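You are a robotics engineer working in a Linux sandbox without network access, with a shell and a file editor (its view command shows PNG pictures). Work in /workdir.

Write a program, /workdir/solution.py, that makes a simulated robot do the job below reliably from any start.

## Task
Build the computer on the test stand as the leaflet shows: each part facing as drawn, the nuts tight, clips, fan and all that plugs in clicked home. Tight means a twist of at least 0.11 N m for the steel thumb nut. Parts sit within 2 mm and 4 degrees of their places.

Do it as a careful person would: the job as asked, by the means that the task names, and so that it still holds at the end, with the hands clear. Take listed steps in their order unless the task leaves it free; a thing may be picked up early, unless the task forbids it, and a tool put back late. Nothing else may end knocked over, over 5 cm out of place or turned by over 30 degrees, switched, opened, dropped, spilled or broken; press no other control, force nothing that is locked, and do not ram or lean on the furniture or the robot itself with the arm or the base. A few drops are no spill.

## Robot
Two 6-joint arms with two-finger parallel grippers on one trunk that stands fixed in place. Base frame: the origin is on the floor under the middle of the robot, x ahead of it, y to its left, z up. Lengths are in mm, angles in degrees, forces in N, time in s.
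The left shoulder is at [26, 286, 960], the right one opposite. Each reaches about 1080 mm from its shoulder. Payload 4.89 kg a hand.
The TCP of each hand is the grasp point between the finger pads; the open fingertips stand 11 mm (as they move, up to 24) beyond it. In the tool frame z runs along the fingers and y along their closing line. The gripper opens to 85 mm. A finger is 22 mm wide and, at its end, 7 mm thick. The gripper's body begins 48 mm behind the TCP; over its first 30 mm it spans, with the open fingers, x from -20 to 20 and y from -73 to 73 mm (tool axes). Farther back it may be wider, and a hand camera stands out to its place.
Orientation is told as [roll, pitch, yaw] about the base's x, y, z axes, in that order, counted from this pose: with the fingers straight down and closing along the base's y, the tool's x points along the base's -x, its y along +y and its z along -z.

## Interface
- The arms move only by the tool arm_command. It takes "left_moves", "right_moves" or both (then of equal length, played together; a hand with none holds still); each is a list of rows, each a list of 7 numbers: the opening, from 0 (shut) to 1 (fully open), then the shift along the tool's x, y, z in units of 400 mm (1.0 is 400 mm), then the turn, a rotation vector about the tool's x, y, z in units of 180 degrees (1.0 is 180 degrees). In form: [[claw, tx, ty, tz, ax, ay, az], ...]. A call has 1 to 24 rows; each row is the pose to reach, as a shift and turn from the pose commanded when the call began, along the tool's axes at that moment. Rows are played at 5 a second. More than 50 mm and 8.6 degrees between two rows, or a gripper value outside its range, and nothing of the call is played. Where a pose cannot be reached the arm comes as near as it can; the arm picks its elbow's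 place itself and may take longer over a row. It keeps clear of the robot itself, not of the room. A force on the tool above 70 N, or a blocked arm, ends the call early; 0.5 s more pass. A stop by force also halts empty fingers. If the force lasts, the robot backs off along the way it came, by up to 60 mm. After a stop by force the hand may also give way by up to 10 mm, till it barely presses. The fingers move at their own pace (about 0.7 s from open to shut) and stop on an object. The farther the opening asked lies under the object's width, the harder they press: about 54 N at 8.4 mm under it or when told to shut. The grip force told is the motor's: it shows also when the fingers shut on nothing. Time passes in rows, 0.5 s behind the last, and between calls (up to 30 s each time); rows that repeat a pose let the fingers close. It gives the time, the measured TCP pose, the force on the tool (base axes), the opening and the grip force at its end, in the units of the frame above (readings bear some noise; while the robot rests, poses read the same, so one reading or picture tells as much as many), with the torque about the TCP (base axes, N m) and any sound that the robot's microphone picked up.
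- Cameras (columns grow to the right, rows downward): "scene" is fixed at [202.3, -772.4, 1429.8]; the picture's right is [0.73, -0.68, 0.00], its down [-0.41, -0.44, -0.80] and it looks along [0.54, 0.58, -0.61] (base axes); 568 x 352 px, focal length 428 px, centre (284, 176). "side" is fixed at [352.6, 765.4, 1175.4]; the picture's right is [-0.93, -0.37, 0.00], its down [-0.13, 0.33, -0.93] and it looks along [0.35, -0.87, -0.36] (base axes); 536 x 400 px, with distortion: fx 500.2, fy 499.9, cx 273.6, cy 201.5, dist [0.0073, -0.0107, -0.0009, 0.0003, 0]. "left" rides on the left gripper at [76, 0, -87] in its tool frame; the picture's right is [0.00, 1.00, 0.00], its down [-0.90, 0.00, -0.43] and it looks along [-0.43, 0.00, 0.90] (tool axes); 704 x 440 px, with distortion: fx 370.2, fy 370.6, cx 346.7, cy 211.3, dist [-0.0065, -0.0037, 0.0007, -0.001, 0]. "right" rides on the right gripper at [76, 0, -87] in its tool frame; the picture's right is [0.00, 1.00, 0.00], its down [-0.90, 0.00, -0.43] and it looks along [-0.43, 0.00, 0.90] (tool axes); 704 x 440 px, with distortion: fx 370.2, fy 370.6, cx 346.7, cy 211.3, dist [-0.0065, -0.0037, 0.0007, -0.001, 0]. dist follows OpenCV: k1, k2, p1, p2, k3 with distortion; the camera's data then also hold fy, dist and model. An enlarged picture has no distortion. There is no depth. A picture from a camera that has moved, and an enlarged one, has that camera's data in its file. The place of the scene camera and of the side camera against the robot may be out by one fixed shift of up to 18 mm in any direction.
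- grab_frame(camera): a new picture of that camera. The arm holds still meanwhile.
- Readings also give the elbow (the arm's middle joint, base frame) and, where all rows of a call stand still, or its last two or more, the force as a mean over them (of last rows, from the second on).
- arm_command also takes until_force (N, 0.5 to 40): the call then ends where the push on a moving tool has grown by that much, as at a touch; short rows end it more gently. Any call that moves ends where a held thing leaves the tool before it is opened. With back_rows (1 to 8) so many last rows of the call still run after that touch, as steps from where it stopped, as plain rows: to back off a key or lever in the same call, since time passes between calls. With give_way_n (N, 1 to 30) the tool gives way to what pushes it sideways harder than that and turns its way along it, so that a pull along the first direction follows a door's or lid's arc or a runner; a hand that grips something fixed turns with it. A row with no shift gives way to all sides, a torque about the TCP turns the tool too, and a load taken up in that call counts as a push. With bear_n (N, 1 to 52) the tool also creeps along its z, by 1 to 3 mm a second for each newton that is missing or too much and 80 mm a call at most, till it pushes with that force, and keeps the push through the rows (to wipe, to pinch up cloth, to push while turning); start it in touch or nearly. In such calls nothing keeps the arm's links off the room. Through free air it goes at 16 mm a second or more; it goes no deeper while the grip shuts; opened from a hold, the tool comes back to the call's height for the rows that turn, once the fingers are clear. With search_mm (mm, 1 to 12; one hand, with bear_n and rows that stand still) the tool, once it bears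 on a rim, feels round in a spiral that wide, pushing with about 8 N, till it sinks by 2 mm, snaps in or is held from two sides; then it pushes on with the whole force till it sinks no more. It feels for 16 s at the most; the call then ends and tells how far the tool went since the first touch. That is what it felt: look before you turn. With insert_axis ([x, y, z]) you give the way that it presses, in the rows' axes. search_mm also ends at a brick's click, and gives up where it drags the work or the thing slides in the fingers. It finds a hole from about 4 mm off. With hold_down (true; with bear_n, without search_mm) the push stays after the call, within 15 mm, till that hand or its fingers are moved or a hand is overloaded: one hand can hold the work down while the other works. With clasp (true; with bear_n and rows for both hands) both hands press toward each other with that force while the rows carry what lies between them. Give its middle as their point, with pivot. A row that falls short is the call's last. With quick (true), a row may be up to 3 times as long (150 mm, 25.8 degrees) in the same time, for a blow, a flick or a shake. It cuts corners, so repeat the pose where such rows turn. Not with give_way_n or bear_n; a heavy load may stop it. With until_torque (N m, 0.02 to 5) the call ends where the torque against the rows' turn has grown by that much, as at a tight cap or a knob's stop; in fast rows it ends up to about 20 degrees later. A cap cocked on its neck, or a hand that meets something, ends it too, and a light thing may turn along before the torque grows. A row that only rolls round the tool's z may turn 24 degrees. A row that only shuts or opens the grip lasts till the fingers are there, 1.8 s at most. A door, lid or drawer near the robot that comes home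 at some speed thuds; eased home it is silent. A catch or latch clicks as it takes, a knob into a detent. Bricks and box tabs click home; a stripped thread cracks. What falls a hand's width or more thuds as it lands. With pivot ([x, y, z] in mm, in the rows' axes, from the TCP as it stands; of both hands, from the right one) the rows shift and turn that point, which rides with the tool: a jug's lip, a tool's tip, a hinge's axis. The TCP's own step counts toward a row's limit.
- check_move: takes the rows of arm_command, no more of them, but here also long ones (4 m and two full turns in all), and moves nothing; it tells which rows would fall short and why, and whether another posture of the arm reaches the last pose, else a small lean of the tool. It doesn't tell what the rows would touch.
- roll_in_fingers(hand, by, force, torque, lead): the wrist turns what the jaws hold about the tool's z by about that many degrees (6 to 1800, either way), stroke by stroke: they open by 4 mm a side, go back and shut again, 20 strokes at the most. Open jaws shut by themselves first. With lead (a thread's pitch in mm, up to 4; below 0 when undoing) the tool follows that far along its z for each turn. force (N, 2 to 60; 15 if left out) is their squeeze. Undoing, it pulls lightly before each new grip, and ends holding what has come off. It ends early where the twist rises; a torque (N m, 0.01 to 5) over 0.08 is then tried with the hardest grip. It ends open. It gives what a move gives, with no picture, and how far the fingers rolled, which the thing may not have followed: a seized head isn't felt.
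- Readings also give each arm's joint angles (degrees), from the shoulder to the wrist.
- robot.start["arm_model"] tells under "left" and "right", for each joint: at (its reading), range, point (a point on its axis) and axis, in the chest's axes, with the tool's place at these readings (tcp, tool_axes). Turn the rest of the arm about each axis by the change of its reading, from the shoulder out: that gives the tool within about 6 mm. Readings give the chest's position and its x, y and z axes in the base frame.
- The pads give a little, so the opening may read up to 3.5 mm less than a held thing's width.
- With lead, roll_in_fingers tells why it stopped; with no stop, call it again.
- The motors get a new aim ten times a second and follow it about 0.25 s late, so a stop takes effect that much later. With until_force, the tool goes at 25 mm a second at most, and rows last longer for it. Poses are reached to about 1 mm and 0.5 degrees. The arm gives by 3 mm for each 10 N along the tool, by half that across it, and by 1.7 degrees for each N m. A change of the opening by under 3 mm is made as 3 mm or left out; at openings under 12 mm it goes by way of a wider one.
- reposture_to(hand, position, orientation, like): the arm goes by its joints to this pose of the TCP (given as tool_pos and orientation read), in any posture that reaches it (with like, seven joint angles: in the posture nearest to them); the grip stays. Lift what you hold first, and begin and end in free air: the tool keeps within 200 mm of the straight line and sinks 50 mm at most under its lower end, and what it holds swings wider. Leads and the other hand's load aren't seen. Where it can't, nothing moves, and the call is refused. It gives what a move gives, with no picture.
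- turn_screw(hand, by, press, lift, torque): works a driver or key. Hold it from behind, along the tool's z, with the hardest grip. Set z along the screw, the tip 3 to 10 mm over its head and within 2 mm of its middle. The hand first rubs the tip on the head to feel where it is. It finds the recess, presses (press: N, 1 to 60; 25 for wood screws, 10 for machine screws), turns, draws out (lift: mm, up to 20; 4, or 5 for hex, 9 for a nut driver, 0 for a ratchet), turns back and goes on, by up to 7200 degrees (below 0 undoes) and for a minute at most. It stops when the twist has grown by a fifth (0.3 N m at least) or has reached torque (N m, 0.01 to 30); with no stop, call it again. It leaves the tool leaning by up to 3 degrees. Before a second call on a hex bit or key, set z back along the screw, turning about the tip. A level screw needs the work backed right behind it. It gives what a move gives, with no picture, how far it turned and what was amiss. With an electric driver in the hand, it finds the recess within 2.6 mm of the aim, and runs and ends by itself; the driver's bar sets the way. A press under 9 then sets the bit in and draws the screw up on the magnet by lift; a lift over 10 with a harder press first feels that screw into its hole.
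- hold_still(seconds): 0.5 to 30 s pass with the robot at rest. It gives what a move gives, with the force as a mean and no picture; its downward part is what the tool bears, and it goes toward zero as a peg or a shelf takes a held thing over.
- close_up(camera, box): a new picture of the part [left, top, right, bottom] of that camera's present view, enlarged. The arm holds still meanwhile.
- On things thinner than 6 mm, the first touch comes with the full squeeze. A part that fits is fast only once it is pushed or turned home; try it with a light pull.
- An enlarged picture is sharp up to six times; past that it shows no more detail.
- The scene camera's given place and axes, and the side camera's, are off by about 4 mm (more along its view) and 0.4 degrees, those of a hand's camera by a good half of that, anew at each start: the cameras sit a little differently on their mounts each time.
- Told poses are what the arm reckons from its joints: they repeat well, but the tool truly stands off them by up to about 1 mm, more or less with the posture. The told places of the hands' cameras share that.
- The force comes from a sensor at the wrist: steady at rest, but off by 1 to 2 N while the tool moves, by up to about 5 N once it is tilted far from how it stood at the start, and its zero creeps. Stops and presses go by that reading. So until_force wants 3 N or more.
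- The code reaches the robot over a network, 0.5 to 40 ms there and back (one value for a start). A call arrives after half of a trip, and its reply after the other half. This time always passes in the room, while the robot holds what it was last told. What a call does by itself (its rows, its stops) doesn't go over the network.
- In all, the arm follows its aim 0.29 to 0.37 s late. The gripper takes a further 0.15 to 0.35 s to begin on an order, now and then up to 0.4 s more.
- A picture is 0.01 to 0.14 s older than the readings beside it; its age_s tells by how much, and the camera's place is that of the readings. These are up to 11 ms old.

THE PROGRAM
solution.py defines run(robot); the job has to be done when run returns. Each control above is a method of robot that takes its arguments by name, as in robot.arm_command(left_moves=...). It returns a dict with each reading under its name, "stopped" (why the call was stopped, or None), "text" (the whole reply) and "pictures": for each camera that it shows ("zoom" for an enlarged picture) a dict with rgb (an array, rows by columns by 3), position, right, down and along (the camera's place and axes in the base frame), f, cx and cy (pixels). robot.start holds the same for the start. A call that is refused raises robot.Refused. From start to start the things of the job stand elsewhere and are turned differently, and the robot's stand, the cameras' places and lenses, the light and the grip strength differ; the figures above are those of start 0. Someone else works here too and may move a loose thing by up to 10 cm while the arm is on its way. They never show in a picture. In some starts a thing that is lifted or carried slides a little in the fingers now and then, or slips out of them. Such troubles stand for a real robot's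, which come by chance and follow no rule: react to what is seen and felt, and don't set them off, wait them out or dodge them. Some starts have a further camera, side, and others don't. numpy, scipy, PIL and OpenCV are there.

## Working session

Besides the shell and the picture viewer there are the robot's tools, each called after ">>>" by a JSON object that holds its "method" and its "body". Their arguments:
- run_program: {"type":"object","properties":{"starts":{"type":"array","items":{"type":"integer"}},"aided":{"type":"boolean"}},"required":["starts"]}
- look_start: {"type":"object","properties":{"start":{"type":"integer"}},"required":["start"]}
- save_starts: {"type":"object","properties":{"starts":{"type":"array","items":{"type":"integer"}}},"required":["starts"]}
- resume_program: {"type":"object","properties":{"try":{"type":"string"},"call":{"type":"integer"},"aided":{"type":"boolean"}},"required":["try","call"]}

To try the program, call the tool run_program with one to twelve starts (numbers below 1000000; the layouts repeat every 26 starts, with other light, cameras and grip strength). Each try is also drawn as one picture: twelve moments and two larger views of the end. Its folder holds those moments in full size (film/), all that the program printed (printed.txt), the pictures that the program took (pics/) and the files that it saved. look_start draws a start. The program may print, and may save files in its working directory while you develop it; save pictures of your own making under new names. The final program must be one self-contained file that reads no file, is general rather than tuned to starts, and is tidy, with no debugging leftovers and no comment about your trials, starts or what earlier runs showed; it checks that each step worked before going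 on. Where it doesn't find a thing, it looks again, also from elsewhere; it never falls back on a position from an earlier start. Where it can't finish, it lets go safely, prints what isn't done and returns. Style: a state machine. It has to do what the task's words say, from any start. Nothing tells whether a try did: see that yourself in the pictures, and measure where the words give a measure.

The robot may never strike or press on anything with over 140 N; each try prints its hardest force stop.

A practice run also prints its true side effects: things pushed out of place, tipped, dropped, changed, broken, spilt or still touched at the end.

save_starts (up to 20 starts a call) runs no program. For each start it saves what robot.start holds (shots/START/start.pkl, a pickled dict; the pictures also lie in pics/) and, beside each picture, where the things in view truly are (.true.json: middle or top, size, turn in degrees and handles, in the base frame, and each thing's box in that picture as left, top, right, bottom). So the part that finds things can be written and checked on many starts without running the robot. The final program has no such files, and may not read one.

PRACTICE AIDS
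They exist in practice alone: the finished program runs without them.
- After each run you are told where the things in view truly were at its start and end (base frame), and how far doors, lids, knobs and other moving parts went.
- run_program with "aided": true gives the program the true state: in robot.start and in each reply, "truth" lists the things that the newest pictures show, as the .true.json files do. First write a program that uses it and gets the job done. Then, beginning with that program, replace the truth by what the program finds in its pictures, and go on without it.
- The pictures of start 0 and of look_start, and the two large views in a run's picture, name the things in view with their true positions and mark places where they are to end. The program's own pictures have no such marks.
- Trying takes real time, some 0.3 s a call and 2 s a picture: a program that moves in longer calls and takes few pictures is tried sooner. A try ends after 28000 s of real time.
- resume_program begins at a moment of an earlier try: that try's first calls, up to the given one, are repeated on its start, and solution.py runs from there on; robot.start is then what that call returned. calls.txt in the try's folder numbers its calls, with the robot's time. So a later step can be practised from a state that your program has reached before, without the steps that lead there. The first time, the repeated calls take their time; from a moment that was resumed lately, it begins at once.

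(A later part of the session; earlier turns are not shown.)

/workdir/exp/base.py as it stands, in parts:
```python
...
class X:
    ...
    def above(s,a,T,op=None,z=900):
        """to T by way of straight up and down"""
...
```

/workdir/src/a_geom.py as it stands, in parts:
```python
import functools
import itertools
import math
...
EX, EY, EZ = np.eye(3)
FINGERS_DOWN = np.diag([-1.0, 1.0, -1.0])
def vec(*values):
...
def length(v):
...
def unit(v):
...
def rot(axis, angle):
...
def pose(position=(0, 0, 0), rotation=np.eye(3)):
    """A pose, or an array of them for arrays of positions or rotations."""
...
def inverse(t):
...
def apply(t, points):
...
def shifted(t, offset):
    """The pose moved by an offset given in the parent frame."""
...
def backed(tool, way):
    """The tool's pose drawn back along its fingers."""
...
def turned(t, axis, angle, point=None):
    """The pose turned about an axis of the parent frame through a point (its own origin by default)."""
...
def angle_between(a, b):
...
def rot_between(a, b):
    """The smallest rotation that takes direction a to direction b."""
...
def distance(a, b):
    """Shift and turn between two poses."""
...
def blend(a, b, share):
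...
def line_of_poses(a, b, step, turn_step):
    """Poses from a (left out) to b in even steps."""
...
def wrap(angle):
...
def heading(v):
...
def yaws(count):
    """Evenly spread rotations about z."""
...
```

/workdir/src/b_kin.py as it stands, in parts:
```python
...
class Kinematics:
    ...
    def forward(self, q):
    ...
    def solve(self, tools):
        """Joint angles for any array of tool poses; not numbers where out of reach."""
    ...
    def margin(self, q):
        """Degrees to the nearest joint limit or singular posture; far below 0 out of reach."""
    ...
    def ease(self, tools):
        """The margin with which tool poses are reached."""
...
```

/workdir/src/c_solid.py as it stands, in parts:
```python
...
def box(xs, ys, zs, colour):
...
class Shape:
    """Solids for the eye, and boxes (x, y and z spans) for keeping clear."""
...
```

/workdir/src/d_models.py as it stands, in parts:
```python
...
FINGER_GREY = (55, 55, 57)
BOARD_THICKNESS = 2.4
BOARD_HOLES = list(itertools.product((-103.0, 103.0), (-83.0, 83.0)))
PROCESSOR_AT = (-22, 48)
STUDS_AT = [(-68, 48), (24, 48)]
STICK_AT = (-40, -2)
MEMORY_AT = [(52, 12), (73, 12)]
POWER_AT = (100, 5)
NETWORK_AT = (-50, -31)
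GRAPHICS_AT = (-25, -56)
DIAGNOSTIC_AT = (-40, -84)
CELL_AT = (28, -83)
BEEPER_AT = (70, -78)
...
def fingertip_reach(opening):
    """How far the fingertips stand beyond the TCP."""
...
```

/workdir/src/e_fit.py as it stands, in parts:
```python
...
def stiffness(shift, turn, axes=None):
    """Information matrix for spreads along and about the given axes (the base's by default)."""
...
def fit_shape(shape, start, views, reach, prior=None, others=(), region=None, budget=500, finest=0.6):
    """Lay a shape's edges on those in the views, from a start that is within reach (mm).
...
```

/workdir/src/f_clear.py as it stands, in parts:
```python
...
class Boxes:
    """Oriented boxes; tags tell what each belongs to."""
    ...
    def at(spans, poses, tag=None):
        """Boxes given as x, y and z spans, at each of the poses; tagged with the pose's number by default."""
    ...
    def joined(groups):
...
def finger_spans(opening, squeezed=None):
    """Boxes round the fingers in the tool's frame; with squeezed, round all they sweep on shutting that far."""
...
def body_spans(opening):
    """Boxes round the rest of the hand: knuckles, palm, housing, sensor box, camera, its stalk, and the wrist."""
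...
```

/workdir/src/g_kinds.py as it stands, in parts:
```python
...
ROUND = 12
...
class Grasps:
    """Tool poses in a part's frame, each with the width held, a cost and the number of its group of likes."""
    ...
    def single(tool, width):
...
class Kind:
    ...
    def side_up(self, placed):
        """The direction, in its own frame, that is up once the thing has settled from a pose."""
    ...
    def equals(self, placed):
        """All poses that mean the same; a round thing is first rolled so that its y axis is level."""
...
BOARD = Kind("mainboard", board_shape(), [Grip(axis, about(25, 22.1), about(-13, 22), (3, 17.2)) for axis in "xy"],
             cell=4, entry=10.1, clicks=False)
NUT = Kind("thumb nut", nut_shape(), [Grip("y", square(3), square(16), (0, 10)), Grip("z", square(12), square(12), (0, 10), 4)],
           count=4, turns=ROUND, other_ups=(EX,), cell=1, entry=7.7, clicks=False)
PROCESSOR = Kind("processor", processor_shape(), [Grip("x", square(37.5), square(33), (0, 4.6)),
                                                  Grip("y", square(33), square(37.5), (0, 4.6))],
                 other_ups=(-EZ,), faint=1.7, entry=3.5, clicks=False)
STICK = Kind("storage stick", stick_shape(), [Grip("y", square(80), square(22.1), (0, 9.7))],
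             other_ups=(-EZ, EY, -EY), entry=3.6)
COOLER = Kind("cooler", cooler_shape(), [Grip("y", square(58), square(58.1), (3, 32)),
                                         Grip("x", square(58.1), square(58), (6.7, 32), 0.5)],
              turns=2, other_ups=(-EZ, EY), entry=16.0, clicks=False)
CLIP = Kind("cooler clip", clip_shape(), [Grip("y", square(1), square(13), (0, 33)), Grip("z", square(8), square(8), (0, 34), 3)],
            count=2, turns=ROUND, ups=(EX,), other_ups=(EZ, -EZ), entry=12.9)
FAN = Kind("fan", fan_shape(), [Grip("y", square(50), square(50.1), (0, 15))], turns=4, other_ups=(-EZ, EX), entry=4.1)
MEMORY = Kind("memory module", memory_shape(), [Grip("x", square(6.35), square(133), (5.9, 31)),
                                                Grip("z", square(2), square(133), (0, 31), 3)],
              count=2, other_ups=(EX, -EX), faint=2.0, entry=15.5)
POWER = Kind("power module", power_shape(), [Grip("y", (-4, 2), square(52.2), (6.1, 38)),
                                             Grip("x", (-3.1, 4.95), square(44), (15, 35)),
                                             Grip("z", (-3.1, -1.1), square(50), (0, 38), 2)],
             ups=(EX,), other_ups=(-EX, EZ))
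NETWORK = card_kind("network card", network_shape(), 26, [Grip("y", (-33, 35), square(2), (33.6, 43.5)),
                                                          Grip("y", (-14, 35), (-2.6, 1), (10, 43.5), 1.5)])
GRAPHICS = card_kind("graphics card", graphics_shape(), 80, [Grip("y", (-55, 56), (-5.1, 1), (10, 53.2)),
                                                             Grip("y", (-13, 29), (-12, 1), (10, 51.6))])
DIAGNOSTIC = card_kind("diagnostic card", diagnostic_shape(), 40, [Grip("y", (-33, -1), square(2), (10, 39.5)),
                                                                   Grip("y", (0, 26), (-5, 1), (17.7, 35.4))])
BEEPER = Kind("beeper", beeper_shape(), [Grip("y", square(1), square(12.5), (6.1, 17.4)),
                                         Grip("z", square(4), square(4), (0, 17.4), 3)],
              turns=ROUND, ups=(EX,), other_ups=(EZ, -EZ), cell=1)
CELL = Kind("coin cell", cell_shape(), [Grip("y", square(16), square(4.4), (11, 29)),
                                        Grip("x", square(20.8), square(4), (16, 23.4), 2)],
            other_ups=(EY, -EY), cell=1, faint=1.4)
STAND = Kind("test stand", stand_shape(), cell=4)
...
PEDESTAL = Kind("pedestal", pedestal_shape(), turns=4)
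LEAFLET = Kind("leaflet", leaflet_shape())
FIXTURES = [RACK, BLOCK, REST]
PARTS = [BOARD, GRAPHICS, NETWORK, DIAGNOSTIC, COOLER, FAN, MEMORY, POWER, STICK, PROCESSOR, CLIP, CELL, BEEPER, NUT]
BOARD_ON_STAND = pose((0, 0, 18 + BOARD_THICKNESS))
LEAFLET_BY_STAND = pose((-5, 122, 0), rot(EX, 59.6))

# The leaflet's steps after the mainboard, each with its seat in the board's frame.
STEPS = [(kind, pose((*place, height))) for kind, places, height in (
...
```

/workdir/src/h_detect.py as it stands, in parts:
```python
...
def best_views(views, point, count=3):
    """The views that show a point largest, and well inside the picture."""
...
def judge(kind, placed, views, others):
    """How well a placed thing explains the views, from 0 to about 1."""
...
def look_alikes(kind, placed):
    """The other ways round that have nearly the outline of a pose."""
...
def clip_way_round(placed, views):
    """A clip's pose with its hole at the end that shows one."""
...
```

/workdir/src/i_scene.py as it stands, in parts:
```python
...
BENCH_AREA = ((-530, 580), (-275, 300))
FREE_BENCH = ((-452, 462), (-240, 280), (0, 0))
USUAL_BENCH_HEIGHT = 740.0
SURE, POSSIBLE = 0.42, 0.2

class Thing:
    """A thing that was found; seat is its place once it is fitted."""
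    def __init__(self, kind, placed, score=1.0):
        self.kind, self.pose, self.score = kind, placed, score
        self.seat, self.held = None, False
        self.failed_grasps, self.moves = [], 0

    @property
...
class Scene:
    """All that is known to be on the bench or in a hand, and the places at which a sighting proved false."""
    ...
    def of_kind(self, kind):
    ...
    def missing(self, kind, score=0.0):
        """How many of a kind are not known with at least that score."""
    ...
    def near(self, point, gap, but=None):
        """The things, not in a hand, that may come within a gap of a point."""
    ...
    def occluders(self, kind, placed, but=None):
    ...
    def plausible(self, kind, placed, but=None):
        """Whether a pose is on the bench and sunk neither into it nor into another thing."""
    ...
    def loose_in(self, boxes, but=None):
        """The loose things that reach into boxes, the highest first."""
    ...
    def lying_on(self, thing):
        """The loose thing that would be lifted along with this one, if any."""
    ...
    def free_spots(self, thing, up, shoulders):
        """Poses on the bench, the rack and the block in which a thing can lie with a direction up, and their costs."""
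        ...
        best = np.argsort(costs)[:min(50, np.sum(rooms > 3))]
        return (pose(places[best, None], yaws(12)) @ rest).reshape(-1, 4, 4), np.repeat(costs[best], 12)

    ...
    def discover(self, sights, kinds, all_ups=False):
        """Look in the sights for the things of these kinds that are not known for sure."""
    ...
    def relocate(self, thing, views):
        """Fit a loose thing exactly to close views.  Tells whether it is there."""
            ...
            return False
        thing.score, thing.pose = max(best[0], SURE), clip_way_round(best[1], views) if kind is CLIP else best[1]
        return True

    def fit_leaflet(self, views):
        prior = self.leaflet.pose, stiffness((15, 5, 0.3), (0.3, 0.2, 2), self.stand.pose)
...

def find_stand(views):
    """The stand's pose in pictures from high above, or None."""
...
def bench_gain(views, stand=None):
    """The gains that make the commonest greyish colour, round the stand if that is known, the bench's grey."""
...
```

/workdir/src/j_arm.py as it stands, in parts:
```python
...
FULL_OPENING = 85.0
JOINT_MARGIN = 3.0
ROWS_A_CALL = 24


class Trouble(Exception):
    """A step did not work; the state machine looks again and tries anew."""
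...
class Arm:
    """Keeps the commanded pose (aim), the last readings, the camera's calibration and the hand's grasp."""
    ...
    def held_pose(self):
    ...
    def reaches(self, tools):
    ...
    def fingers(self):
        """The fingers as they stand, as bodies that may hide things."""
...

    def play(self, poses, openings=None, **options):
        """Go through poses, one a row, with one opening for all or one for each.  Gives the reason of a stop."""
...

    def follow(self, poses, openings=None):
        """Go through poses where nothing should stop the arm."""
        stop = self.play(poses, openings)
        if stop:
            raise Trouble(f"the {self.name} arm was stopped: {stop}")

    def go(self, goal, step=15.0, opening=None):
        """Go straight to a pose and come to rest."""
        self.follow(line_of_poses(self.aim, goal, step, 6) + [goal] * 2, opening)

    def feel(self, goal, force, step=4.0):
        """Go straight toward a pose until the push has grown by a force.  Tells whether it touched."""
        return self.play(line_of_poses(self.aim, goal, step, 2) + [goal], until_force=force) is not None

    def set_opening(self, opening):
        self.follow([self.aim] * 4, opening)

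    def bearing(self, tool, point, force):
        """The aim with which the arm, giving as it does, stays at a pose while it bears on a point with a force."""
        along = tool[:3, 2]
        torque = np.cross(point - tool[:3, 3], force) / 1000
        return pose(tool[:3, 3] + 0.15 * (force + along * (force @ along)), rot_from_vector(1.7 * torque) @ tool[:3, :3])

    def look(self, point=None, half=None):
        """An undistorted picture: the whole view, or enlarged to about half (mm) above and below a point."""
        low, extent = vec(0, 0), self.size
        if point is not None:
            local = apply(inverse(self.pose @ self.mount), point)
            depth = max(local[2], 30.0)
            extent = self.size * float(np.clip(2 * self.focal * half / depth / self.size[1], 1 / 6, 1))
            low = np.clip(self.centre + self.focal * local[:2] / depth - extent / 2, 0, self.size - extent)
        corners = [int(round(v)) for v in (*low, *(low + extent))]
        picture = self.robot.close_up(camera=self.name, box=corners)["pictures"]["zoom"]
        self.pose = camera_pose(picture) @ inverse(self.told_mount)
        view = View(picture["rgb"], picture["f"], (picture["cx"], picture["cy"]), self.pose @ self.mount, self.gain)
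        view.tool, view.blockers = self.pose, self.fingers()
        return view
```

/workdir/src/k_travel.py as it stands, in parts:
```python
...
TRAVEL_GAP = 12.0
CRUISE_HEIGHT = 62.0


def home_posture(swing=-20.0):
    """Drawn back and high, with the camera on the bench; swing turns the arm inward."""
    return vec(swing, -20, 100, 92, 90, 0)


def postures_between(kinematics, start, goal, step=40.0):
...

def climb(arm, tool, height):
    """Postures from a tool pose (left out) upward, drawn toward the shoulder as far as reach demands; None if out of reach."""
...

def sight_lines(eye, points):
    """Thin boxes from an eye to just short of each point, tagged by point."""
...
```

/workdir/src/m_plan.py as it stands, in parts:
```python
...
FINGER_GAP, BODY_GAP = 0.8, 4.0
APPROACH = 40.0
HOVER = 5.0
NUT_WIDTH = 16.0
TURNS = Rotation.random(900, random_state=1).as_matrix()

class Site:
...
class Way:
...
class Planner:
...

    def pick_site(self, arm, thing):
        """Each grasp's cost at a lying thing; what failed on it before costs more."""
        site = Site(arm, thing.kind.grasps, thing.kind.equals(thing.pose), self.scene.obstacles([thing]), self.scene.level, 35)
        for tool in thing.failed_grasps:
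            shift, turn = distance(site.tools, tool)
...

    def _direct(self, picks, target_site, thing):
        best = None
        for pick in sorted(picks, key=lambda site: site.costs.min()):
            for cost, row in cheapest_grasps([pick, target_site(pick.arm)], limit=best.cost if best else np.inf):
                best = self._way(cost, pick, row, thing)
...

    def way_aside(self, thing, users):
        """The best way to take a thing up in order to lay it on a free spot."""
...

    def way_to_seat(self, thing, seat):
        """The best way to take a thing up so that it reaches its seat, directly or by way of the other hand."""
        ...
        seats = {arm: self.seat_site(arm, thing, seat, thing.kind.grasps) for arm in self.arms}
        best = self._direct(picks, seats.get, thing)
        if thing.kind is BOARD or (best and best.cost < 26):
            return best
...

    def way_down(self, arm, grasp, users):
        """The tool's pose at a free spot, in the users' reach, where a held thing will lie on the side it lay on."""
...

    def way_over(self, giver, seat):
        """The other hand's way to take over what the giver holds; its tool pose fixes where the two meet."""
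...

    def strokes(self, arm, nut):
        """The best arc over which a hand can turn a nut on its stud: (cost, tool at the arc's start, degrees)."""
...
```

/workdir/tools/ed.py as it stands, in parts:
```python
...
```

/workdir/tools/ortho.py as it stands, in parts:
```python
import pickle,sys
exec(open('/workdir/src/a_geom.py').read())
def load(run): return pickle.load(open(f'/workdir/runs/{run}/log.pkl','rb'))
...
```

```bash
cd /workdir; cat > /tmp/e.py <<'EOF'
import sys; sys.path.insert(0,'tools')
from ed import *
sub('a_geom.py','import functools\n','import enum\nimport functools\n')
# ---- arm
between('j_arm.py','    def follow(','    def bearing(','''    def follow(self, poses, openings=None):
        """Go through poses where nothing should stop the arm."""
        stop = self.play(poses, openings)
        if stop:
            raise Trouble(f"the {self.name} arm was stopped: {stop}")

    def arrive(self, poses, openings=None):
        """Go through poses in free air and come to rest at the last."""
        openings = np.broadcast_to(self.asked if openings is None else openings, len(poses))
        self.follow(list(poses) + [poses[-1]] * 2, np.r_[openings, openings[-1], openings[-1]])
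        shift, turn = distance(self.pose, self.aim)
        if shift > 0.75 or turn > 0.45:
            self.aim = self.pose
        if shift > 6 or turn > 4:
            raise Trouble(f"the {self.name} arm fell short")

    def go(self, goal, step=15.0, opening=None):
        """Go straight to a pose."""
        self.arrive(line_of_poses(self.aim, goal, step, 6), opening)

    def settle(self, goal):
        """Go straight to a pose, as exactly as the arm's steps allow."""
        for _ in range(3):
            self.go(goal, 10)
            if self.aim is not self.pose:
                break

    def feel(self, goal, force, step=4.0):
        """Go straight toward a pose until the push has grown by a force.  Tells whether it touched."""
        return self.play(line_of_poses(self.aim, goal, step, 2) + [goal], until_force=force) is not None

    def set_opening(self, opening):
        self.follow([self.aim] * 4, opening)

    def grips(self, width):
        """Whether the fingers stand as they would on a thing of that width."""
        return width - 5 < self.opening < width + 2.5

    def let_go(self, opening):
        """Open the fingers and draw them back."""
        if self.grasp:
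            self.grasp.thing.held, self.grasp = False, None
        self.set_opening(opening)
        self.draw_back(-self.aim[:3, 2], APPROACH)

    def draw_back(self, way, most):
        """Go along a direction by up to so many mm, as far as the arm reaches."""
        steps = shifted(self.aim, way * np.arange(1.0, most + 1)[:, None])
        reached = np.logical_and.accumulate(self.kinematics.ease(steps) > 1)
        if reached.any():
            goal = steps[reached][-1]
            first = blend(self.aim, goal, 0.1)
            self.follow([first] + line_of_poses(first, goal, 8, 6) + [goal] * 2)

''')
sub('j_arm.py','ROWS_A_CALL = 24\n','ROWS_A_CALL = 24\nAPPROACH = 40.0\n')
sub('m_plan.py','APPROACH = 40.0\n','')
sub('j_arm.py','''    def play(self''','''    def hand(self):
        """The same with knuckles and palm, as the other camera sees them."""
        return self.fingers() + [(Shape([box(*spans, FINGER_GREY) for spans in body_spans(self.opening)[:3]]), self.pose)]

    def play(self''')
# ---- travel
between('k_travel.py','def climb(','def sight_lines(','''def climb(arm, tool, retreat, height):
    """Postures from a tool pose back along the fingers, then upward and as near the shoulder as reach demands; or None."""
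    back = unit((arm.kinematics.base - tool[:3, 3]) * (1, 1, 0))
    first = backed(tool, np.linspace(0, retreat, math.ceil(retreat / 25) + 1)[:, None])
    height = max(height - (first[-1, 2, 3] - tool[2, 3]), 0)
    shares = np.linspace(0, 1, math.ceil(height / 25) + 1)[1:, None]
    for pull in (0, 0.2, 0.5, 1.0):
        postures = arm.kinematics.solve(np.concatenate([first, shifted(first[-1], height * (shares * EZ + shares ** 2 * pull * back))]))
        if np.all(arm.kinematics.margin(postures[1:]) > 1):
            return postures
    return None


def find_route(arm, goal, opening, obstacles, level):
    """The lowest clear route to a tool pose, as rows of tool poses, or None.

    But for short hops the hand first rises over all that may lie unseen on the bench.
    """
    kinematics, tools = arm.kinematics, np.array([arm.aim, goal])
    ends = kinematics.solve(tools)
    if np.isnan(ends).any() or kinematics.margin(ends[1]) < 1:
        return None
    boxes = arm.boxes(ends, opening, arm.grasp)
    end_gaps = boxes.gaps(obstacles, TRAVEL_GAP)
    if end_gaps[1] < 0.3:
        return None
    lowest = np.array([(boxes.centres - boxes.extents)[boxes.tags == k, 2].min() for k in (0, 1)]) - level
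    shift, turn = distance(*tools)
    home = home_posture(ends[:, 0].mean()) + vec(0, 12, 0, 0, 0, ends[:, 5].mean())
    tried = set()
    for cruise, retreats, by_home in [(-np.inf, (0, 0), False)] * int(shift < 70 and turn < 20) + ROUTES:
        heights = np.maximum(CRUISE_HEIGHT + cruise - lowest, 0)
        if (*heights, retreats, by_home) in tried:
            continue
        tried.add((*heights, retreats, by_home))
        up, down = (climb(arm, *end) for end in zip(tools, retreats, heights))
        if up is None or down is None:
            continue
        stops = [up[-1]] + [home] * by_home + [down[-1]]
        across = [postures_between(kinematics, a, b) for a, b in zip(stops, stops[1:])]
        path = np.vstack([up, up[-1:], *across, down[::-1]])
        fine = np.vstack([path, (path[1:] + path[:-1]) / 2])
        rows = kinematics.forward(fine)
        needed = np.min([gap - 1 + 0.15 * distance(rows, tool)[0] for gap, tool in zip(end_gaps, tools)], axis=0)
        shifts, turns = distance(rows[:len(path) - 1], rows[1:len(path)])
        if shifts.max() < 49 and turns.max() < 8.5 and np.all(
                arm.boxes(fine, opening, arm.grasp).gaps(obstacles, TRAVEL_GAP) >= np.minimum(needed, TRAVEL_GAP)):
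            return list(rows[1:len(path)])
    return None


''')
sub('k_travel.py','CRUISE_HEIGHT = 62.0\n','''CRUISE_HEIGHT = 62.0

# Routes to try: the height over the cruise's, how far the hand backs off at either end, and whether it goes by its home.
ROUTES = ([(height, (0, 0), False) for height in (0, 18, 36, 60, 100)]
          + [(height, retreats, False) for height in (18, 100) for retreats in ((0, 70), (70, 0), (70, 70), (150, 0), (0, 150))]
          + [(height, retreats, by_home) for by_home in (False, True) for height in (160, 250, 60) for retreats in ((0, 0), (70, 70))])
''')
sub('i_scene.py','''        self.seat, self.held = None, False
        self.failed_grasps, self.moves = [], 0
''','''        self.seat, self.held, self.exact = None, False, False
        self.failed_grasps = []
''')
sub('i_scene.py','''        thing.score, thing.pose = max(best[0], SURE), clip_way_round(best[1], views) if kind is CLIP else best[1]
''','''        thing.score, thing.exact = max(best[0], SURE), True
        thing.pose = clip_way_round(best[1], views) if kind is CLIP else best[1]
''')
# ---- planner
between('m_plan.py','    def way_aside(','    def way_to_seat(','''    def way_aside(self, thing):
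        """The best way to take a thing up in order to lay it on a free spot."""
        picks = [self.pick_site(arm, thing) for arm in self.arms]
        ways = [self._way(cost, site, row, thing) for site in picks for cost, row in cheapest_grasps([site], 10)]
        return next((way for way in sorted(ways, key=lambda way: way.cost) if self.way_down(way.arm, way.grasp, way.tool @ way.grasp.hold)), None)

''')
between('m_plan.py','    def way_down(','    def way_over(','''    def way_down(self, arm, grasp, lain, seat=None):
        """The tool's pose at a free spot where a held thing will lie as it has lain, and from which it best gets to a seat."""
        thing = grasp.thing
        spots, costs = self.scene.free_spots(thing, thing.kind.side_up(lain), [user.kinematics.base for user in self.arms])
        if not len(spots):
            return None
        site = Site(arm, Grasps.single(inverse(grasp.hold), grasp.width), spots, self.scene.obstacles([thing]), self.scene.level - 2, 35)
        site.check(np.arange(1))
        costs = (site.costs[0] + costs).reshape(-1, SPOT_YAWS)
        best = costs.argmin(0) * SPOT_YAWS + np.arange(SPOT_YAWS)
        ways = [Way(costs.flat[k], arm, site.tools[0, k], grasp) for k in best if np.isfinite(costs.flat[k])]
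        if seat is not None:
            seats = {user: self.seat_site(user, thing, seat, thing.kind.grasps) for user in self.arms}
            for way in ways:
                onward = self._direct([self.pick_site(user, thing, way.tool @ grasp.hold) for user in self.arms], seats, thing)
                way.cost += min(onward.cost, 60) if onward else 60
        return cheapest(ways)

''')
sub('m_plan.py','''    def pick_site(self, arm, thing):
        """Each grasp's cost at a lying thing; what failed on it before costs more."""
        site = Site(arm, thing.kind.grasps, thing.kind.equals(thing.pose), self.scene.obstacles([thing]), self.scene.level, 35)
''','''    def pick_site(self, arm, thing, placed=None):
        """Each grasp's cost at a thing where it lies, or at another place; what failed on it before costs more."""
        poses = thing.kind.equals(thing.pose if placed is None else placed)
        site = Site(arm, thing.kind.grasps, poses, self.scene.obstacles([thing]), self.scene.level, 35)
''')
sub('m_plan.py','def _direct(self, picks, target_site, thing):','def _direct(self, picks, seats, thing):')
sub('m_plan.py','target_site(pick.arm)','seats[pick.arm]')
sub('m_plan.py','self._direct(picks, seats.get, thing)','self._direct(picks, seats, thing)')
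sub('m_plan.py','best.cost < 26','best.cost < AWKWARD')
sub('m_plan.py','HOVER = 5.0\n','HOVER = 5.0\nAWKWARD = 26.0\n')
sub('i_scene.py','yaws(12)) @ rest).reshape(-1, 4, 4), np.repeat(costs[best], 12)','yaws(SPOT_YAWS)) @ rest).reshape(-1, 4, 4), np.repeat(costs[best], SPOT_YAWS)')
sub('i_scene.py','USUAL_BENCH_HEIGHT = 740.0\n','SPOT_YAWS = 12\nUSUAL_BENCH_HEIGHT = 740.0\n')
between('m_plan.py','    def strokes(',None,'''    def _leaning_site(self, arm, thing, point, width, leans, sides, heights, count):
        """A site for fingertips over a point of a fitted thing, leaning and shifted along their width, at many yaws."""
        tools, costs = [], []
        for lean, side, height in itertools.product(leans, sides, heights):
            turn = rot(EY, lean) @ FINGERS_DOWN
            tips = vec(side + 5 * turn[0, 2], 0, height + 11 * abs(turn[2, 0]))
            tools.append(pose(tips - turn[:, 2] * fingertip_reach(width), turn))
            costs.append((side / 4) ** 2 + height / 2 + (lean / 20) ** 2)
        rows = np.arange(len(tools))
        grasps = Grasps(np.array(tools), np.full(len(rows), width), np.array(costs), rows)
        site = Site(arm, grasps, pose(point, yaws(count)), self.scene.obstacles([thing]), point[2] - 1, 14)
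        for chunk in np.array_split(rows, math.ceil(len(rows) / 5)):
            site.check(chunk)
        return site

    def way_to_press(self, thing):
        """The best pose of shut fingers on the top of a thing that sits in its seat."""
        top = apply(thing.pose, EZ * thing.kind.shape.high[2])
        sites = [self._leaning_site(arm, thing, top, 0.0, range(-30, 31, 5), [0], [0], 24) for arm in self.arms]
        return cheapest(Way(cost, site.arm, site.tool(row), None) for site in sites for cost, row in cheapest_grasps([site]))

    def strokes(self, arm, nut):
        """The best arc over which a hand can turn a nut on its stud: (cost, tool at the arc's start, degrees)."""
        arcs = []
        for choices in (([0], [0], [2]), (range(-30, 31, 5), (-6, -3, 0, 3, 6), (2, 4.5))):
            site = self._leaning_site(arm, nut, nut.pose[:3, 3], NUT_WIDTH, *choices, 72)
            for stroke in (30, 45, 90, 135, 180, 270):
                worst = np.max([np.roll(site.costs, k, 1) for k in range(stroke // 5 + 1)], 0) + site.grasps.costs[:, None]
                arcs.append((worst.min() + 300 / stroke, site.tools.reshape(-1, 4, 4)[worst.argmin()], stroke))
            if min(arc[0] for arc in arcs) < 12:
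                break
        return min(arcs, key=lambda arc: arc[0])
''')
between('g_kinds.py','# The leaflet\'s steps',None,'''# The leaflet's steps, each with its seat: the mainboard's in the stand's frame, all others in the board's.
STEPS = [(kind, pose((*place, height))) for kind, places, height in (
    (BOARD, [(0, 0)], 18 + BOARD_THICKNESS), (NUT, BOARD_HOLES, 0.0), (PROCESSOR, [PROCESSOR_AT], 3.9), (STICK, [STICK_AT], 1.8),
    (COOLER, [PROCESSOR_AT], 8.95), (CLIP, STUDS_AT, 15.05), (FAN, [PROCESSOR_AT], 41.0), (MEMORY, MEMORY_AT, 0.6),
    (POWER, [POWER_AT], 0.6), (NETWORK, [NETWORK_AT], 0.6), (GRAPHICS, [GRAPHICS_AT], 0.6), (DIAGNOSTIC, [DIAGNOSTIC_AT], 0.6),
    (BEEPER, [BEEPER_AT], 0.6), (CELL, [CELL_AT], 0.8)) for place in places]
''')
sub('g_kinds.py','BOARD_ON_STAND = pose((0, 0, 18 + BOARD_THICKNESS))\n','')
EOF
python /tmp/e.py
cat > src/n_crew.py <<'EOF'


# ----------------------------------------------------------------------------
# Both arms in the scene: getting about and looking.
# ----------------------------------------------------------------------------

# Changes to a wished view's tilt, azimuth and range, the smallest first.
WISH_CHANGES = sorted(itertools.product((0, 14, -14, 27, 40), (0, 20, -20, 40, -40, 65, -65, 95, -95), (0, 70, 160, 300)),
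                      key=lambda change: abs(change[0]) / 14 + abs(change[1]) / 30 + change[2] / 70)
SURVEY_PLACES = [(x, y) for k, x in enumerate(range(-450, 451, 150)) for y in (-175, -5, 165)[::1 - 2 * (k % 2)]
                 if y < 100 or abs(x) > 160]
SIGHT_RADIUS = 125.0
VIEW_GAP, VIEW_HEIGHT = 18.0, 48.0


def look_for_stand(arms, swings):
    """Draw both arms back and find the stand from high above.  Gives its rough pose, or None."""
    def swing(arm, angle):
        arm.arrive(arm.kinematics.forward(postures_between(arm.kinematics, arm.posture, home_posture(angle))), FULL_OPENING)

    views = []
    for arm in arms:
        swing(arm, HOME_SWING)
    for arm in arms:
        own = []
        for angle in swings:
            swing(arm, angle)
            own.append(arm.look())
        swing(arm, HOME_SWING)
        arm.gain[:] = 1.25 * bench_gain(own)
        views += own
    return find_stand(views)


class Lookout:
    """Moves the arms through free air, one at a time, and finds things with their cameras."""

    def __init__(self, arms, scene):
        self.arms, self.scene, self.planner = arms, scene, Planner(scene, arms)
        self.other = self.planner.other

    def nearest_arm(self, point):
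        return min(self.arms, key=lambda arm: length(arm.kinematics.base - point) + 1e4 * bool(arm.grasp))

    def _in_the_way(self, arm):
        other = self.other(arm)
        return Boxes.joined([self.scene.obstacles(), other.boxes(other.posture, other.opening, other.grasp)])

    def _fly(self, arm, goal, opening):
        rows = find_route(arm, goal, arm.opening if opening is None else opening, self._in_the_way(arm), self.scene.level)
        if rows:
            later = arm.asked if opening is None else opening
            arm.arrive(rows, np.where(np.arange(len(rows)) < len(rows) // 2, min(arm.asked, later), later))
        return bool(rows)

    def park(self, arm):
        """Send an empty hand home."""
        home = arm.kinematics.forward(home_posture())
        if not arm.grasp and distance(arm.aim, home)[0] > 20:
            self._fly(arm, home, FULL_OPENING)

    def travel(self, arm, goal, opening=None):
        """Bring a hand to a pose, with the other arm out of its way."""
        self.park(self.other(arm))
        if not self._fly(arm, goal, opening):
            raise Trouble(f"there is no clear way for the {arm.name} arm")

    def observe(self, arm, point, half, wish, targets=None, but=None):
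        """A picture of a point from as near a wished (tilt, azimuth, range) as reach and a clear sight allow, or None."""
        other = self.other(arm)
        self.park(other)
        eyes = [eye_at(point, *vec(*wish) + change) for change in WISH_CHANGES if wish[0] + change[0] < 72]
        screens = Boxes.joined([other.boxes(other.posture, other.opening)]
                               + [thing.boxes() for thing in self.scene.things if thing is not but and not thing.held])
        obstacles = Boxes.joined([self._in_the_way(arm), Boxes.at([(*BENCH_AREA, (0, VIEW_HEIGHT - VIEW_GAP))], self.scene.stand.pose)])

        @functools.cache
        def hidden(k):
            return np.mean(sight_lines(eyes[k], [point] if targets is None else targets).gaps(screens, 1) < 0)

        def roomy_viewpoints():
            for least, most in ((-1, 0.15), (0.15, 0.6), (0.6, 1)):
                for k, eye in enumerate(eyes):
                    tools = viewpoints(arm, eye, point)[:8] if least < hidden(k) <= most else []
                    if len(tools):
                        yield from tools[arm.boxes(arm.kinematics.solve(tools), FULL_OPENING).gaps(obstacles, VIEW_GAP) >= VIEW_GAP][:2]

        for tool in itertools.islice(roomy_viewpoints(), 10):
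            if self._fly(arm, tool, FULL_OPENING):
                return arm.look(point, half)
        return None

    def calibrate_cameras(self):
        """Find each camera's mount and colour balance, and with them the exact poses of stand and leaflet."""
        stand, found = self.scene.stand, []
        for arm in self.arms:
            self.park(self.other(arm))
            pad_views = []
            for opening in (70, 25):
                arm.set_opening(opening)
                pad_views.append(arm.look(apply(arm.pose, 5 * EZ), max(22, 0.42 * opening)))
            middle = stand.pose[:3, 3] + 10 * EZ
            toward = heading(arm.kinematics.base - middle)
            views = [self.observe(arm, middle, None, (32, toward + turn, 300), but=stand) for turn in (-65, 0, 65)]
            views = [view for view in views if view]
            if not views:
                raise Trouble(f"the {arm.name} camera cannot get a view of the stand")
            arm.gain[:] = bench_gain(views, stand.pose)
            for view in views:
                view.gain = arm.gain
            rough = fit_shape(STAND.shape, stand.pose, views, 30, finest=4).pose
            found.append((calibrate(arm, pad_views, views, rough, (8, 5, 3, 2, 1.2, 0.8)), views))
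        ranges = [np.mean([length(view.position - middle) for view in views]) for _, views in found]
        stand.pose = blend(found[0][0], found[1][0], ranges[0] ** 4 / (ranges[0] ** 4 + ranges[1] ** 4))
        self.scene.fit_leaflet(found[0][1] + found[1][1])

    def sweep(self, places, tilt, turn, range_mm):
        """Pictures of places, from a side that is turned from the robot's, as sights for Scene.discover."""
        sights = []
        for place in sorted(places, key=lambda place: self.nearest_arm(place).name):
            arm = self.nearest_arm(place)
            view = self.observe(arm, place, None, (tilt, heading(arm.kinematics.base - place) + turn, range_mm), [place + 45 * EZ])
            if view:
                sights.append((view, place, SIGHT_RADIUS * range_mm / 255))
        return sights

    def survey(self, tilt, turn, shift):
        """Sights of the whole bench."""
        return self.sweep(apply(self.scene.stand.pose, [(x + shift, y, 6) for x, y in SURVEY_PLACES]), tilt, turn, 255)

    def close_views(self, thing):
        """Two enlarged pictures of a thing; a lying clip is seen from one of its ends."""
        arm, shape = self.nearest_arm(thing.centre), thing.kind.shape
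        toward = arm.kinematics.base - thing.centre
        tilt, azimuth, apart = 28, heading(toward), 55
        if thing.kind is CLIP and abs(thing.pose[2, 2]) < 0.7:
            tilt, azimuth, apart = 45, heading(thing.pose[:3, 2] * np.sign(thing.pose[:3, 2] @ toward)), 28
        corners = apply(thing.pose, shape.corners)
        targets = 0.8 * corners[np.argsort(corners[:, 2])[4:]] + 0.2 * thing.centre + 3 * EZ
        views = [self.observe(arm, thing.centre, shape.radius + 30, (tilt, azimuth + turn, 190 + 0.6 * shape.radius), targets, thing)
                 for turn in (-apart, apart)]
        return [view for view in views if view]

    def locate(self, thing):
        """Find a loose thing exactly, and its near neighbours.  Tells whether it is there."""
        views = self.close_views(thing)
        if not views or not self.scene.relocate(thing, views):
            return False
        for other in self.scene.near(thing.centre, thing.kind.shape.radius + 15, thing):
            if other.loose and not other.exact and other.boxes().gaps(thing.boxes(), 22)[0] < 22 and len(best_views(views, other.centre)) > 1:
                self.scene.relocate(other, views)
        return True

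    def register(self, view, base, point, held=()):
        """Correct a view's place by the stand or the board as it shows round a point.  Gives the correction."""
        radius = 75 if base.kind is BOARD else 200
        others = list(held) + [thing.body for thing in self.scene.near(point, radius, base) if thing.kind.grips]
        seen = fit_shape(base.kind.shape, base.pose, [view], 3, (base.pose, stiffness(1.5, 0.4)), others, (point, radius)).pose
        correction = base.pose @ inverse(seen)
        view.camera, view.blockers = correction @ view.camera, [(shape, correction @ placed) for shape, placed in view.blockers]
        return correction
EOF
cat > src/o_hands.py <<'EOF'


# ----------------------------------------------------------------------------
# Handling: picking up, laying down, passing over, fitting, pressing and tightening.
# ----------------------------------------------------------------------------

TOUCH = 4.0
THREAD_START = 4.3
THREAD_TURN = 2150.0


class Crew(Lookout):
    """Handles the parts.  Each skill checks its outcome and raises Trouble where that is wrong."""

    @property
    def holder(self):
        return next((arm for arm in self.arms if arm.grasp), None)

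    def widest(self, tool, width, thing, margins=(14, 10, 7)):
        """The widest useful opening for which there is room round a grasp and on the way to it."""
        tools, obstacles = backed(tool, vec(0, 8, 18, 30)[:, None]), self.scene.obstacles([thing])
        roomy = (margin for margin in margins if Boxes.at(finger_spans(width + margin), tools, 0).gaps(obstacles, 1)[0] > 0.5)
        return min(width + next(roomy, 4.5), FULL_OPENING)

    def _close_in(self, arm, tool, width):
        """Feel the way from before a thing to its grasp and shut the fingers; they draw back again if that fails."""
        opening = arm.asked
        arm.settle(backed(tool, APPROACH - 10))
        short = 0.0
        if arm.feel(tool, 6):
            short = (tool[:3, 3] - arm.pose[:3, 3]) @ tool[:3, 2]
            arm.follow([backed(arm.pose, 0.8)] * 2)
        if short < 2.5:
            arm.set_opening(0)
            if arm.grips(width):
                return
        arm.let_go(opening)
        raise Trouble("the fingers met something on their way" if short >= 2.5 else "the fingers did not shut on the part as planned")

    def pick(self, way):
        arm, grasp, thing = way.arm, way.grasp, way.grasp.thing
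        kind, placed = thing.kind, way.tool @ grasp.hold
        trust = 0.7 ** len(thing.failed_grasps)
        thing.failed_grasps.append(way.tool)
        self.travel(arm, backed(way.tool, APPROACH), self.widest(way.tool, grasp.width, thing))
        views, others = [arm.look(thing.centre, kind.shape.radius + 14)], self.scene.occluders(kind, placed, thing)
        fit = fit_shape(kind.shape, placed, views, 2.5, (placed, stiffness(0.8, 0.8)), others)
        if fit.count > 25 and judge(kind, fit.pose, views, others) < 0.45 * trust * min(thing.score, 0.8):
            raise Trouble(f"the {kind.name} is no longer where it was")
        self._close_in(arm, fit.pose @ inverse(grasp.hold), grasp.width)
        arm.grasp, thing.held, thing.pose = grasp, True, fit.pose
        arm.draw_back(EZ, 35)
        if not arm.grips(grasp.width):
            raise Trouble(f"the {kind.name} did not come along")
        thing.failed_grasps.pop()

    def still_holds(self, arm):
        """Whether a hand has its thing; the opening tells, but for thin things, which have to be seen."""
        grasp, kind = arm.grasp, arm.grasp.thing.kind
        if arm.opening > 1.5 or grasp.width > 7:
            return arm.opening > 1.5
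        views = [arm.look(apply(arm.held_pose, kind.shape.centre), kind.shape.radius + 10)]
        return self._fit_held(arm.pose, grasp, views, ())[0] > POSSIBLE

    def put_down(self, way):
        arm, thing = way.arm, way.grasp.thing
        self.travel(arm, shifted(way.tool, 18 * EZ))
        if arm.feel(shifted(way.tool, -8 * EZ), TOUCH):
            arm.follow([shifted(arm.pose, 0.7 * EZ)] * 2)
        thing.pose, thing.exact, thing.failed_grasps = arm.held_pose, False, []
        arm.let_go(self.widest(arm.pose, way.grasp.width, thing))

    @staticmethod
    def _fit_held(tool, grasp, views, others):
        """Fit a held thing to views, nearby first and then as if it had slid.  Gives (score, pose)."""
        kind, start = grasp.thing.kind, tool @ grasp.hold
        results = []
        for reach, shift, turn in ((3, (1.5, 0.5, 1.5), (1.5, 3, 1.5)), (10, (6, 0.7, 6), (3, 12, 3))):
            placed = fit_shape(kind.shape, start, views, reach, (start, stiffness(shift, turn, tool)), others, budget=350).pose
            results.append((judge(kind, placed, views, others) * (0.93 if results else 1), placed))
            if results[0][0] > 0.7:
                break
        return max(results, key=lambda result: result[0])

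    def pass_over(self, way):
        """Bring a held thing to a meeting place, where the other hand takes it."""
        taker, giver, thing = way.arm, self.other(way.arm), way.grasp.thing
        shape, giving = thing.kind.shape, giver.grasp
        self.travel(giver, way.tool @ way.grasp.hold @ inverse(giving.hold))
        self.travel(taker, backed(way.tool, APPROACH + 10), min(way.grasp.width + 14, FULL_OPENING))
        views = [arm.look(apply(giver.held_pose, shape.centre), shape.radius + 14) for arm in (taker, giver)]
        views[0].blockers += giver.hand()
        score, placed = self._fit_held(giver.pose, giving, views, ())
        if score < POSSIBLE:
            raise Trouble(f"the {thing.kind.name} is not in the hand as it should be")
        shift, turn = distance(placed, giver.held_pose)
        giving.hold = inverse(giver.pose) @ placed
        if shift > 5 or turn > 7:
            raise Trouble(f"the {thing.kind.name} has slid in the fingers")
        placed = fit_shape(shape, placed, views[:1], 2, (placed, stiffness(0.8, 0.5))).pose
        self._close_in(taker, placed @ inverse(way.grasp.hold), way.grasp.width)
        taker.grasp = way.grasp
        giver.let_go(min(giving.width + 14, FULL_OPENING))
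        thing.held = True
        if not taker.grips(way.grasp.width):
            raise Trouble(f"the {thing.kind.name} was lost between the hands")

    def _measure(self, arm, base, seat):
        """See a held part over its seat with both cameras and correct its hold.  Gives the seat as this arm reckons it."""
        grasp, kind, watcher = arm.grasp, arm.grasp.thing.kind, self.other(arm)
        point = (seat[:3, 3] + apply(arm.held_pose, kind.shape.centre)) / 2
        half = max(48, 0.9 * kind.shape.radius)
        views = [arm.look(point, half)]
        held = [(kind.shape, arm.held_pose)]
        targets = np.vstack([apply(arm.held_pose, kind.shape.corners[::2] * 0.8), seat[:3, 3] + kind.entry * EZ])
        own_side, near_side = heading(views[0].position - point), heading(watcher.kinematics.base - point)
        sides = sorted((own_side + 90, own_side - 90), key=lambda side: abs(wrap(side - near_side)))
        for side in [near_side - 40, near_side + 40] if kind is BOARD else [near_side + np.clip(wrap(sides[0] - near_side), -50, 50)]:
            view = self.observe(watcher, point, half, (52, side, 200 + kind.shape.radius), targets)
            if view:
                view.blockers += arm.hand()
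                views.append(view)
        self.park(watcher)
        corrections = [self.register(view, base, seat[:3, 3], held) for view in views]
        tool, others = corrections[0] @ arm.pose, self.scene.occluders(kind, arm.held_pose)
        score, placed = self._fit_held(tool, grasp, views, others)
        if score < POSSIBLE:
            raise Trouble(f"the {kind.name} is not in the hand as it should be")
        rivals = [(judge(kind, rival, views, others), rival) for rival in look_alikes(kind, placed)]
        placed = max([(1.2 * score, placed)] + rivals, key=lambda result: result[0])[1]
        grasp.hold = inverse(tool) @ placed
        return inverse(corrections[0]) @ seat

    @staticmethod
    def _bear(arm, goal, point, forces, most_left):
        """Push down on a point with growing forces till a click, or till it stays too high.  Gives the height left."""
        snaps, left = arm.snaps, arm.pose[2, 3] - goal[2, 3]
        for force in forces:
            before = left
            arm.follow([arm.bearing(shifted(goal, left * EZ), point + left * EZ, -force * EZ)] * 3)
            left = arm.pose[2, 3] - goal[2, 3]
            if arm.snaps > snaps or (left > most_left and left > before - 0.8):
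                break
        arm.follow([shifted(goal, left * EZ)] * 2)
        return left

    def insert(self, way, base, seat, offset):
        """Bring a held part into its seat, with an offset to the aim, and let it go.  Tells whether it clicked."""
        arm, grasp, kind = way.arm, way.grasp, way.grasp.thing.kind
        self.travel(arm, shifted(way.tool, (kind.entry + HOVER + 6) * EZ))
        expected, seat = grasp.hold, way.tool @ grasp.hold
        seat = self._measure(arm, base, seat)
        shift, turn = distance(expected, grasp.hold)
        if turn > 12 or ((shift > 2.5 or turn > 4) and not self.planner.way_in(arm, grasp, seat)):
            raise Trouble(f"the {kind.name} has slid in the fingers")
        if kind.turns == ROUND:
            seat = pose(seat[:3, 3], rot_between(arm.held_pose[:3, 2], seat[:3, 2]) @ arm.held_pose[:3, :3])
        goal = shifted(seat, offset + THREAD_START * (kind is NUT) * EZ) @ inverse(grasp.hold)
        hover = shifted(seat @ inverse(grasp.hold), offset + (kind.entry + 3) * EZ)
        arm.settle(hover)
        snaps = arm.snaps
        arm.feel(shifted(goal, -4 * EZ), TOUCH, 3)
        left = arm.pose[2, 3] - goal[2, 3]
        if kind.clicks and arm.snaps == snaps:
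            left = self._bear(arm, goal, seat[:3, 3], (10, 12, 18, 24, 30, 36), 2.8)
        elif left > 0.9:
            left = self._bear(arm, goal, seat[:3, 3], (9, 9), 1.2)
        else:
            arm.follow([arm.pose] * 2)
        if arm.snaps == snaps and left > (2.8 if kind.clicks else 1.7):
            raise Trouble(f"the {kind.name} stands {left:.1f} mm over its seat")
        arm.let_go(self.widest(arm.pose, grasp.width, grasp.thing, (10, 7)))
        return arm.snaps > snaps

    def seat_error(self, thing, base, arm=None):
        """How a part stands off its seat: (sideways, height, turn); seen from where an arm is, or else from two sides."""
        kind, seat = thing.kind, thing.pose
        views = [arm.look(thing.centre, max(48, 0.9 * kind.shape.radius))] if arm else self.close_views(thing)
        for view in views:
            self.register(view, base, seat[:3, 3])
        others = self.scene.occluders(kind, seat, thing)
        prior = seat, stiffness((0.5, 0.5, 3) if arm else 3, (2, 2, 1.5) if arm else 5)
        placed = fit_shape(kind.shape, seat, views, 5, prior, others).pose
        if judge(kind, placed, views, others) < 0.3:
            return np.inf, np.inf, np.inf
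        shift = placed[:3, 3] - seat[:3, 3]
        return length(shift[:2]), shift[2], angle_between(placed[:3, 2], seat[:3, 2]) if kind.turns == ROUND else distance(placed, seat)[1]

    def _come_over(self, arm, tool, opening, thing, base):
        """Bring a hand over a fitted part.  Gives what has to be done to poses there for this arm's reckoning."""
        self.travel(arm, shifted(tool, 14 * EZ), opening)
        return inverse(self.register(arm.look(thing.centre, 55), base, thing.pose[:3, 3]))

    def press(self, thing, base):
        """Press a part home with shut fingertips.  Tells whether it clicked."""
        way = self.planner.way_to_press(thing)
        if not way:
            raise Trouble(f"no fingertip gets at the {thing.kind.name}")
        arm, snaps = way.arm, way.arm.snaps
        correction = self._come_over(arm, way.tool, 0, thing, base)
        goal = correction @ way.tool
        arm.settle(shifted(goal, 9 * EZ))
        if arm.feel(shifted(goal, -5 * EZ), TOUCH, 3) and arm.snaps == snaps:
            top = apply(correction @ thing.pose, EZ * thing.kind.shape.high[2])
            self._bear(arm, goal, top, (14, 24, 34, 42, 49, 55) if thing.kind.clicks else (10, 14), 6)
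        arm.draw_back(EZ, 20)
        return arm.snaps > snaps

    @staticmethod
    def _arc(tool, centre, start, end, step):
        """Poses turned clockwise about a vertical axis, from one angle (left out) to another."""
        angles = np.linspace(start, end, math.ceil(abs(end - start) / step) + 1)[1:]
        return [turned(tool, EZ, -angle, centre) for angle in angles]

    def tighten(self, nut, base):
        """Turn a nut down its stud, stroke by stroke, until it withstands a firm twist."""
        cost, tool, stroke, arm = min(((*self.planner.strokes(arm, nut), arm) for arm in self.arms), key=lambda arc: arc[0])
        if not np.isfinite(cost):
            raise Trouble("no hand can turn the nut")
        opened = NUT_WIDTH + 5
        correction = self._come_over(arm, tool, opened, nut, base)
        tool, centre = shifted(tool, apply(correction, nut.pose[:3, 3]) - nut.pose[:3, 3]), apply(correction, nut.pose[:3, 3])
        arm.settle(shifted(tool, 14 * EZ))
        if arm.feel(tool, 6) and arm.pose[2, 3] > tool[2, 3] + 2.5:
            arm.let_go(opened)
            raise Trouble("the fingers met something beside the nut")
        step = 20 if angle_between(tool[:3, 2], -EZ) < 0.1 else 7.5
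        try:
            for _ in range(math.ceil(1.4 * THREAD_TURN / max(stroke, 45))):
                arm.follow([tool] * 3, NUT_WIDTH - 3.5)
                if arm.play(self._arc(tool, centre, 0, stroke, step) + [turned(tool, EZ, -stroke, centre)], until_torque=0.12):
                    self._turn_back(arm, tool, centre, opened, step)
                    arm.set_opening(0)
                    if not arm.grips(NUT_WIDTH):
                        raise Trouble("the nut is not on its stud")
                    if arm.play(self._arc(tool, centre, 0, min(stroke, 60), 3), until_torque=0.3):
                        return arm
                self._turn_back(arm, tool, centre, opened, step)
            raise Trouble("the nut does not get tight")
        finally:
            arm.aim = arm.pose
            arm.let_go(opened)

    def _turn_back(self, arm, tool, centre, opened, step):
        """Open the fingers and take them back to the start of a stroke."""
        angle = (heading(tool[:3, 1]) - heading(arm.pose[:3, 1]) + 45) % 360 - 45
        arm.follow([arm.aim] * 3 + self._arc(tool, centre, angle, 0, step) + [tool], opened)
        if distance(arm.pose, arm.aim)[0] > 1.2:
            arm.arrive([tool])
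EOF
cat > src/p_job.py <<'EOF'


# ----------------------------------------------------------------------------
# The job, as a state machine.
# ----------------------------------------------------------------------------

MOST_SETBACKS = 14
AIM_OFFSETS = [(0, 0), (0, 0), (1.2, 0), (-1.2, 0), (0, 1.2), (0, -1.2)]

# Ever wider searches of the whole bench: the views' tilt and turn, and the shift of their places.
SEARCHES = [(22, 60, 50), (22, -60, -50), (38, 0, 75)]


class State(enum.Enum):
    CALIBRATE = enum.auto()
    SURVEY = enum.auto()
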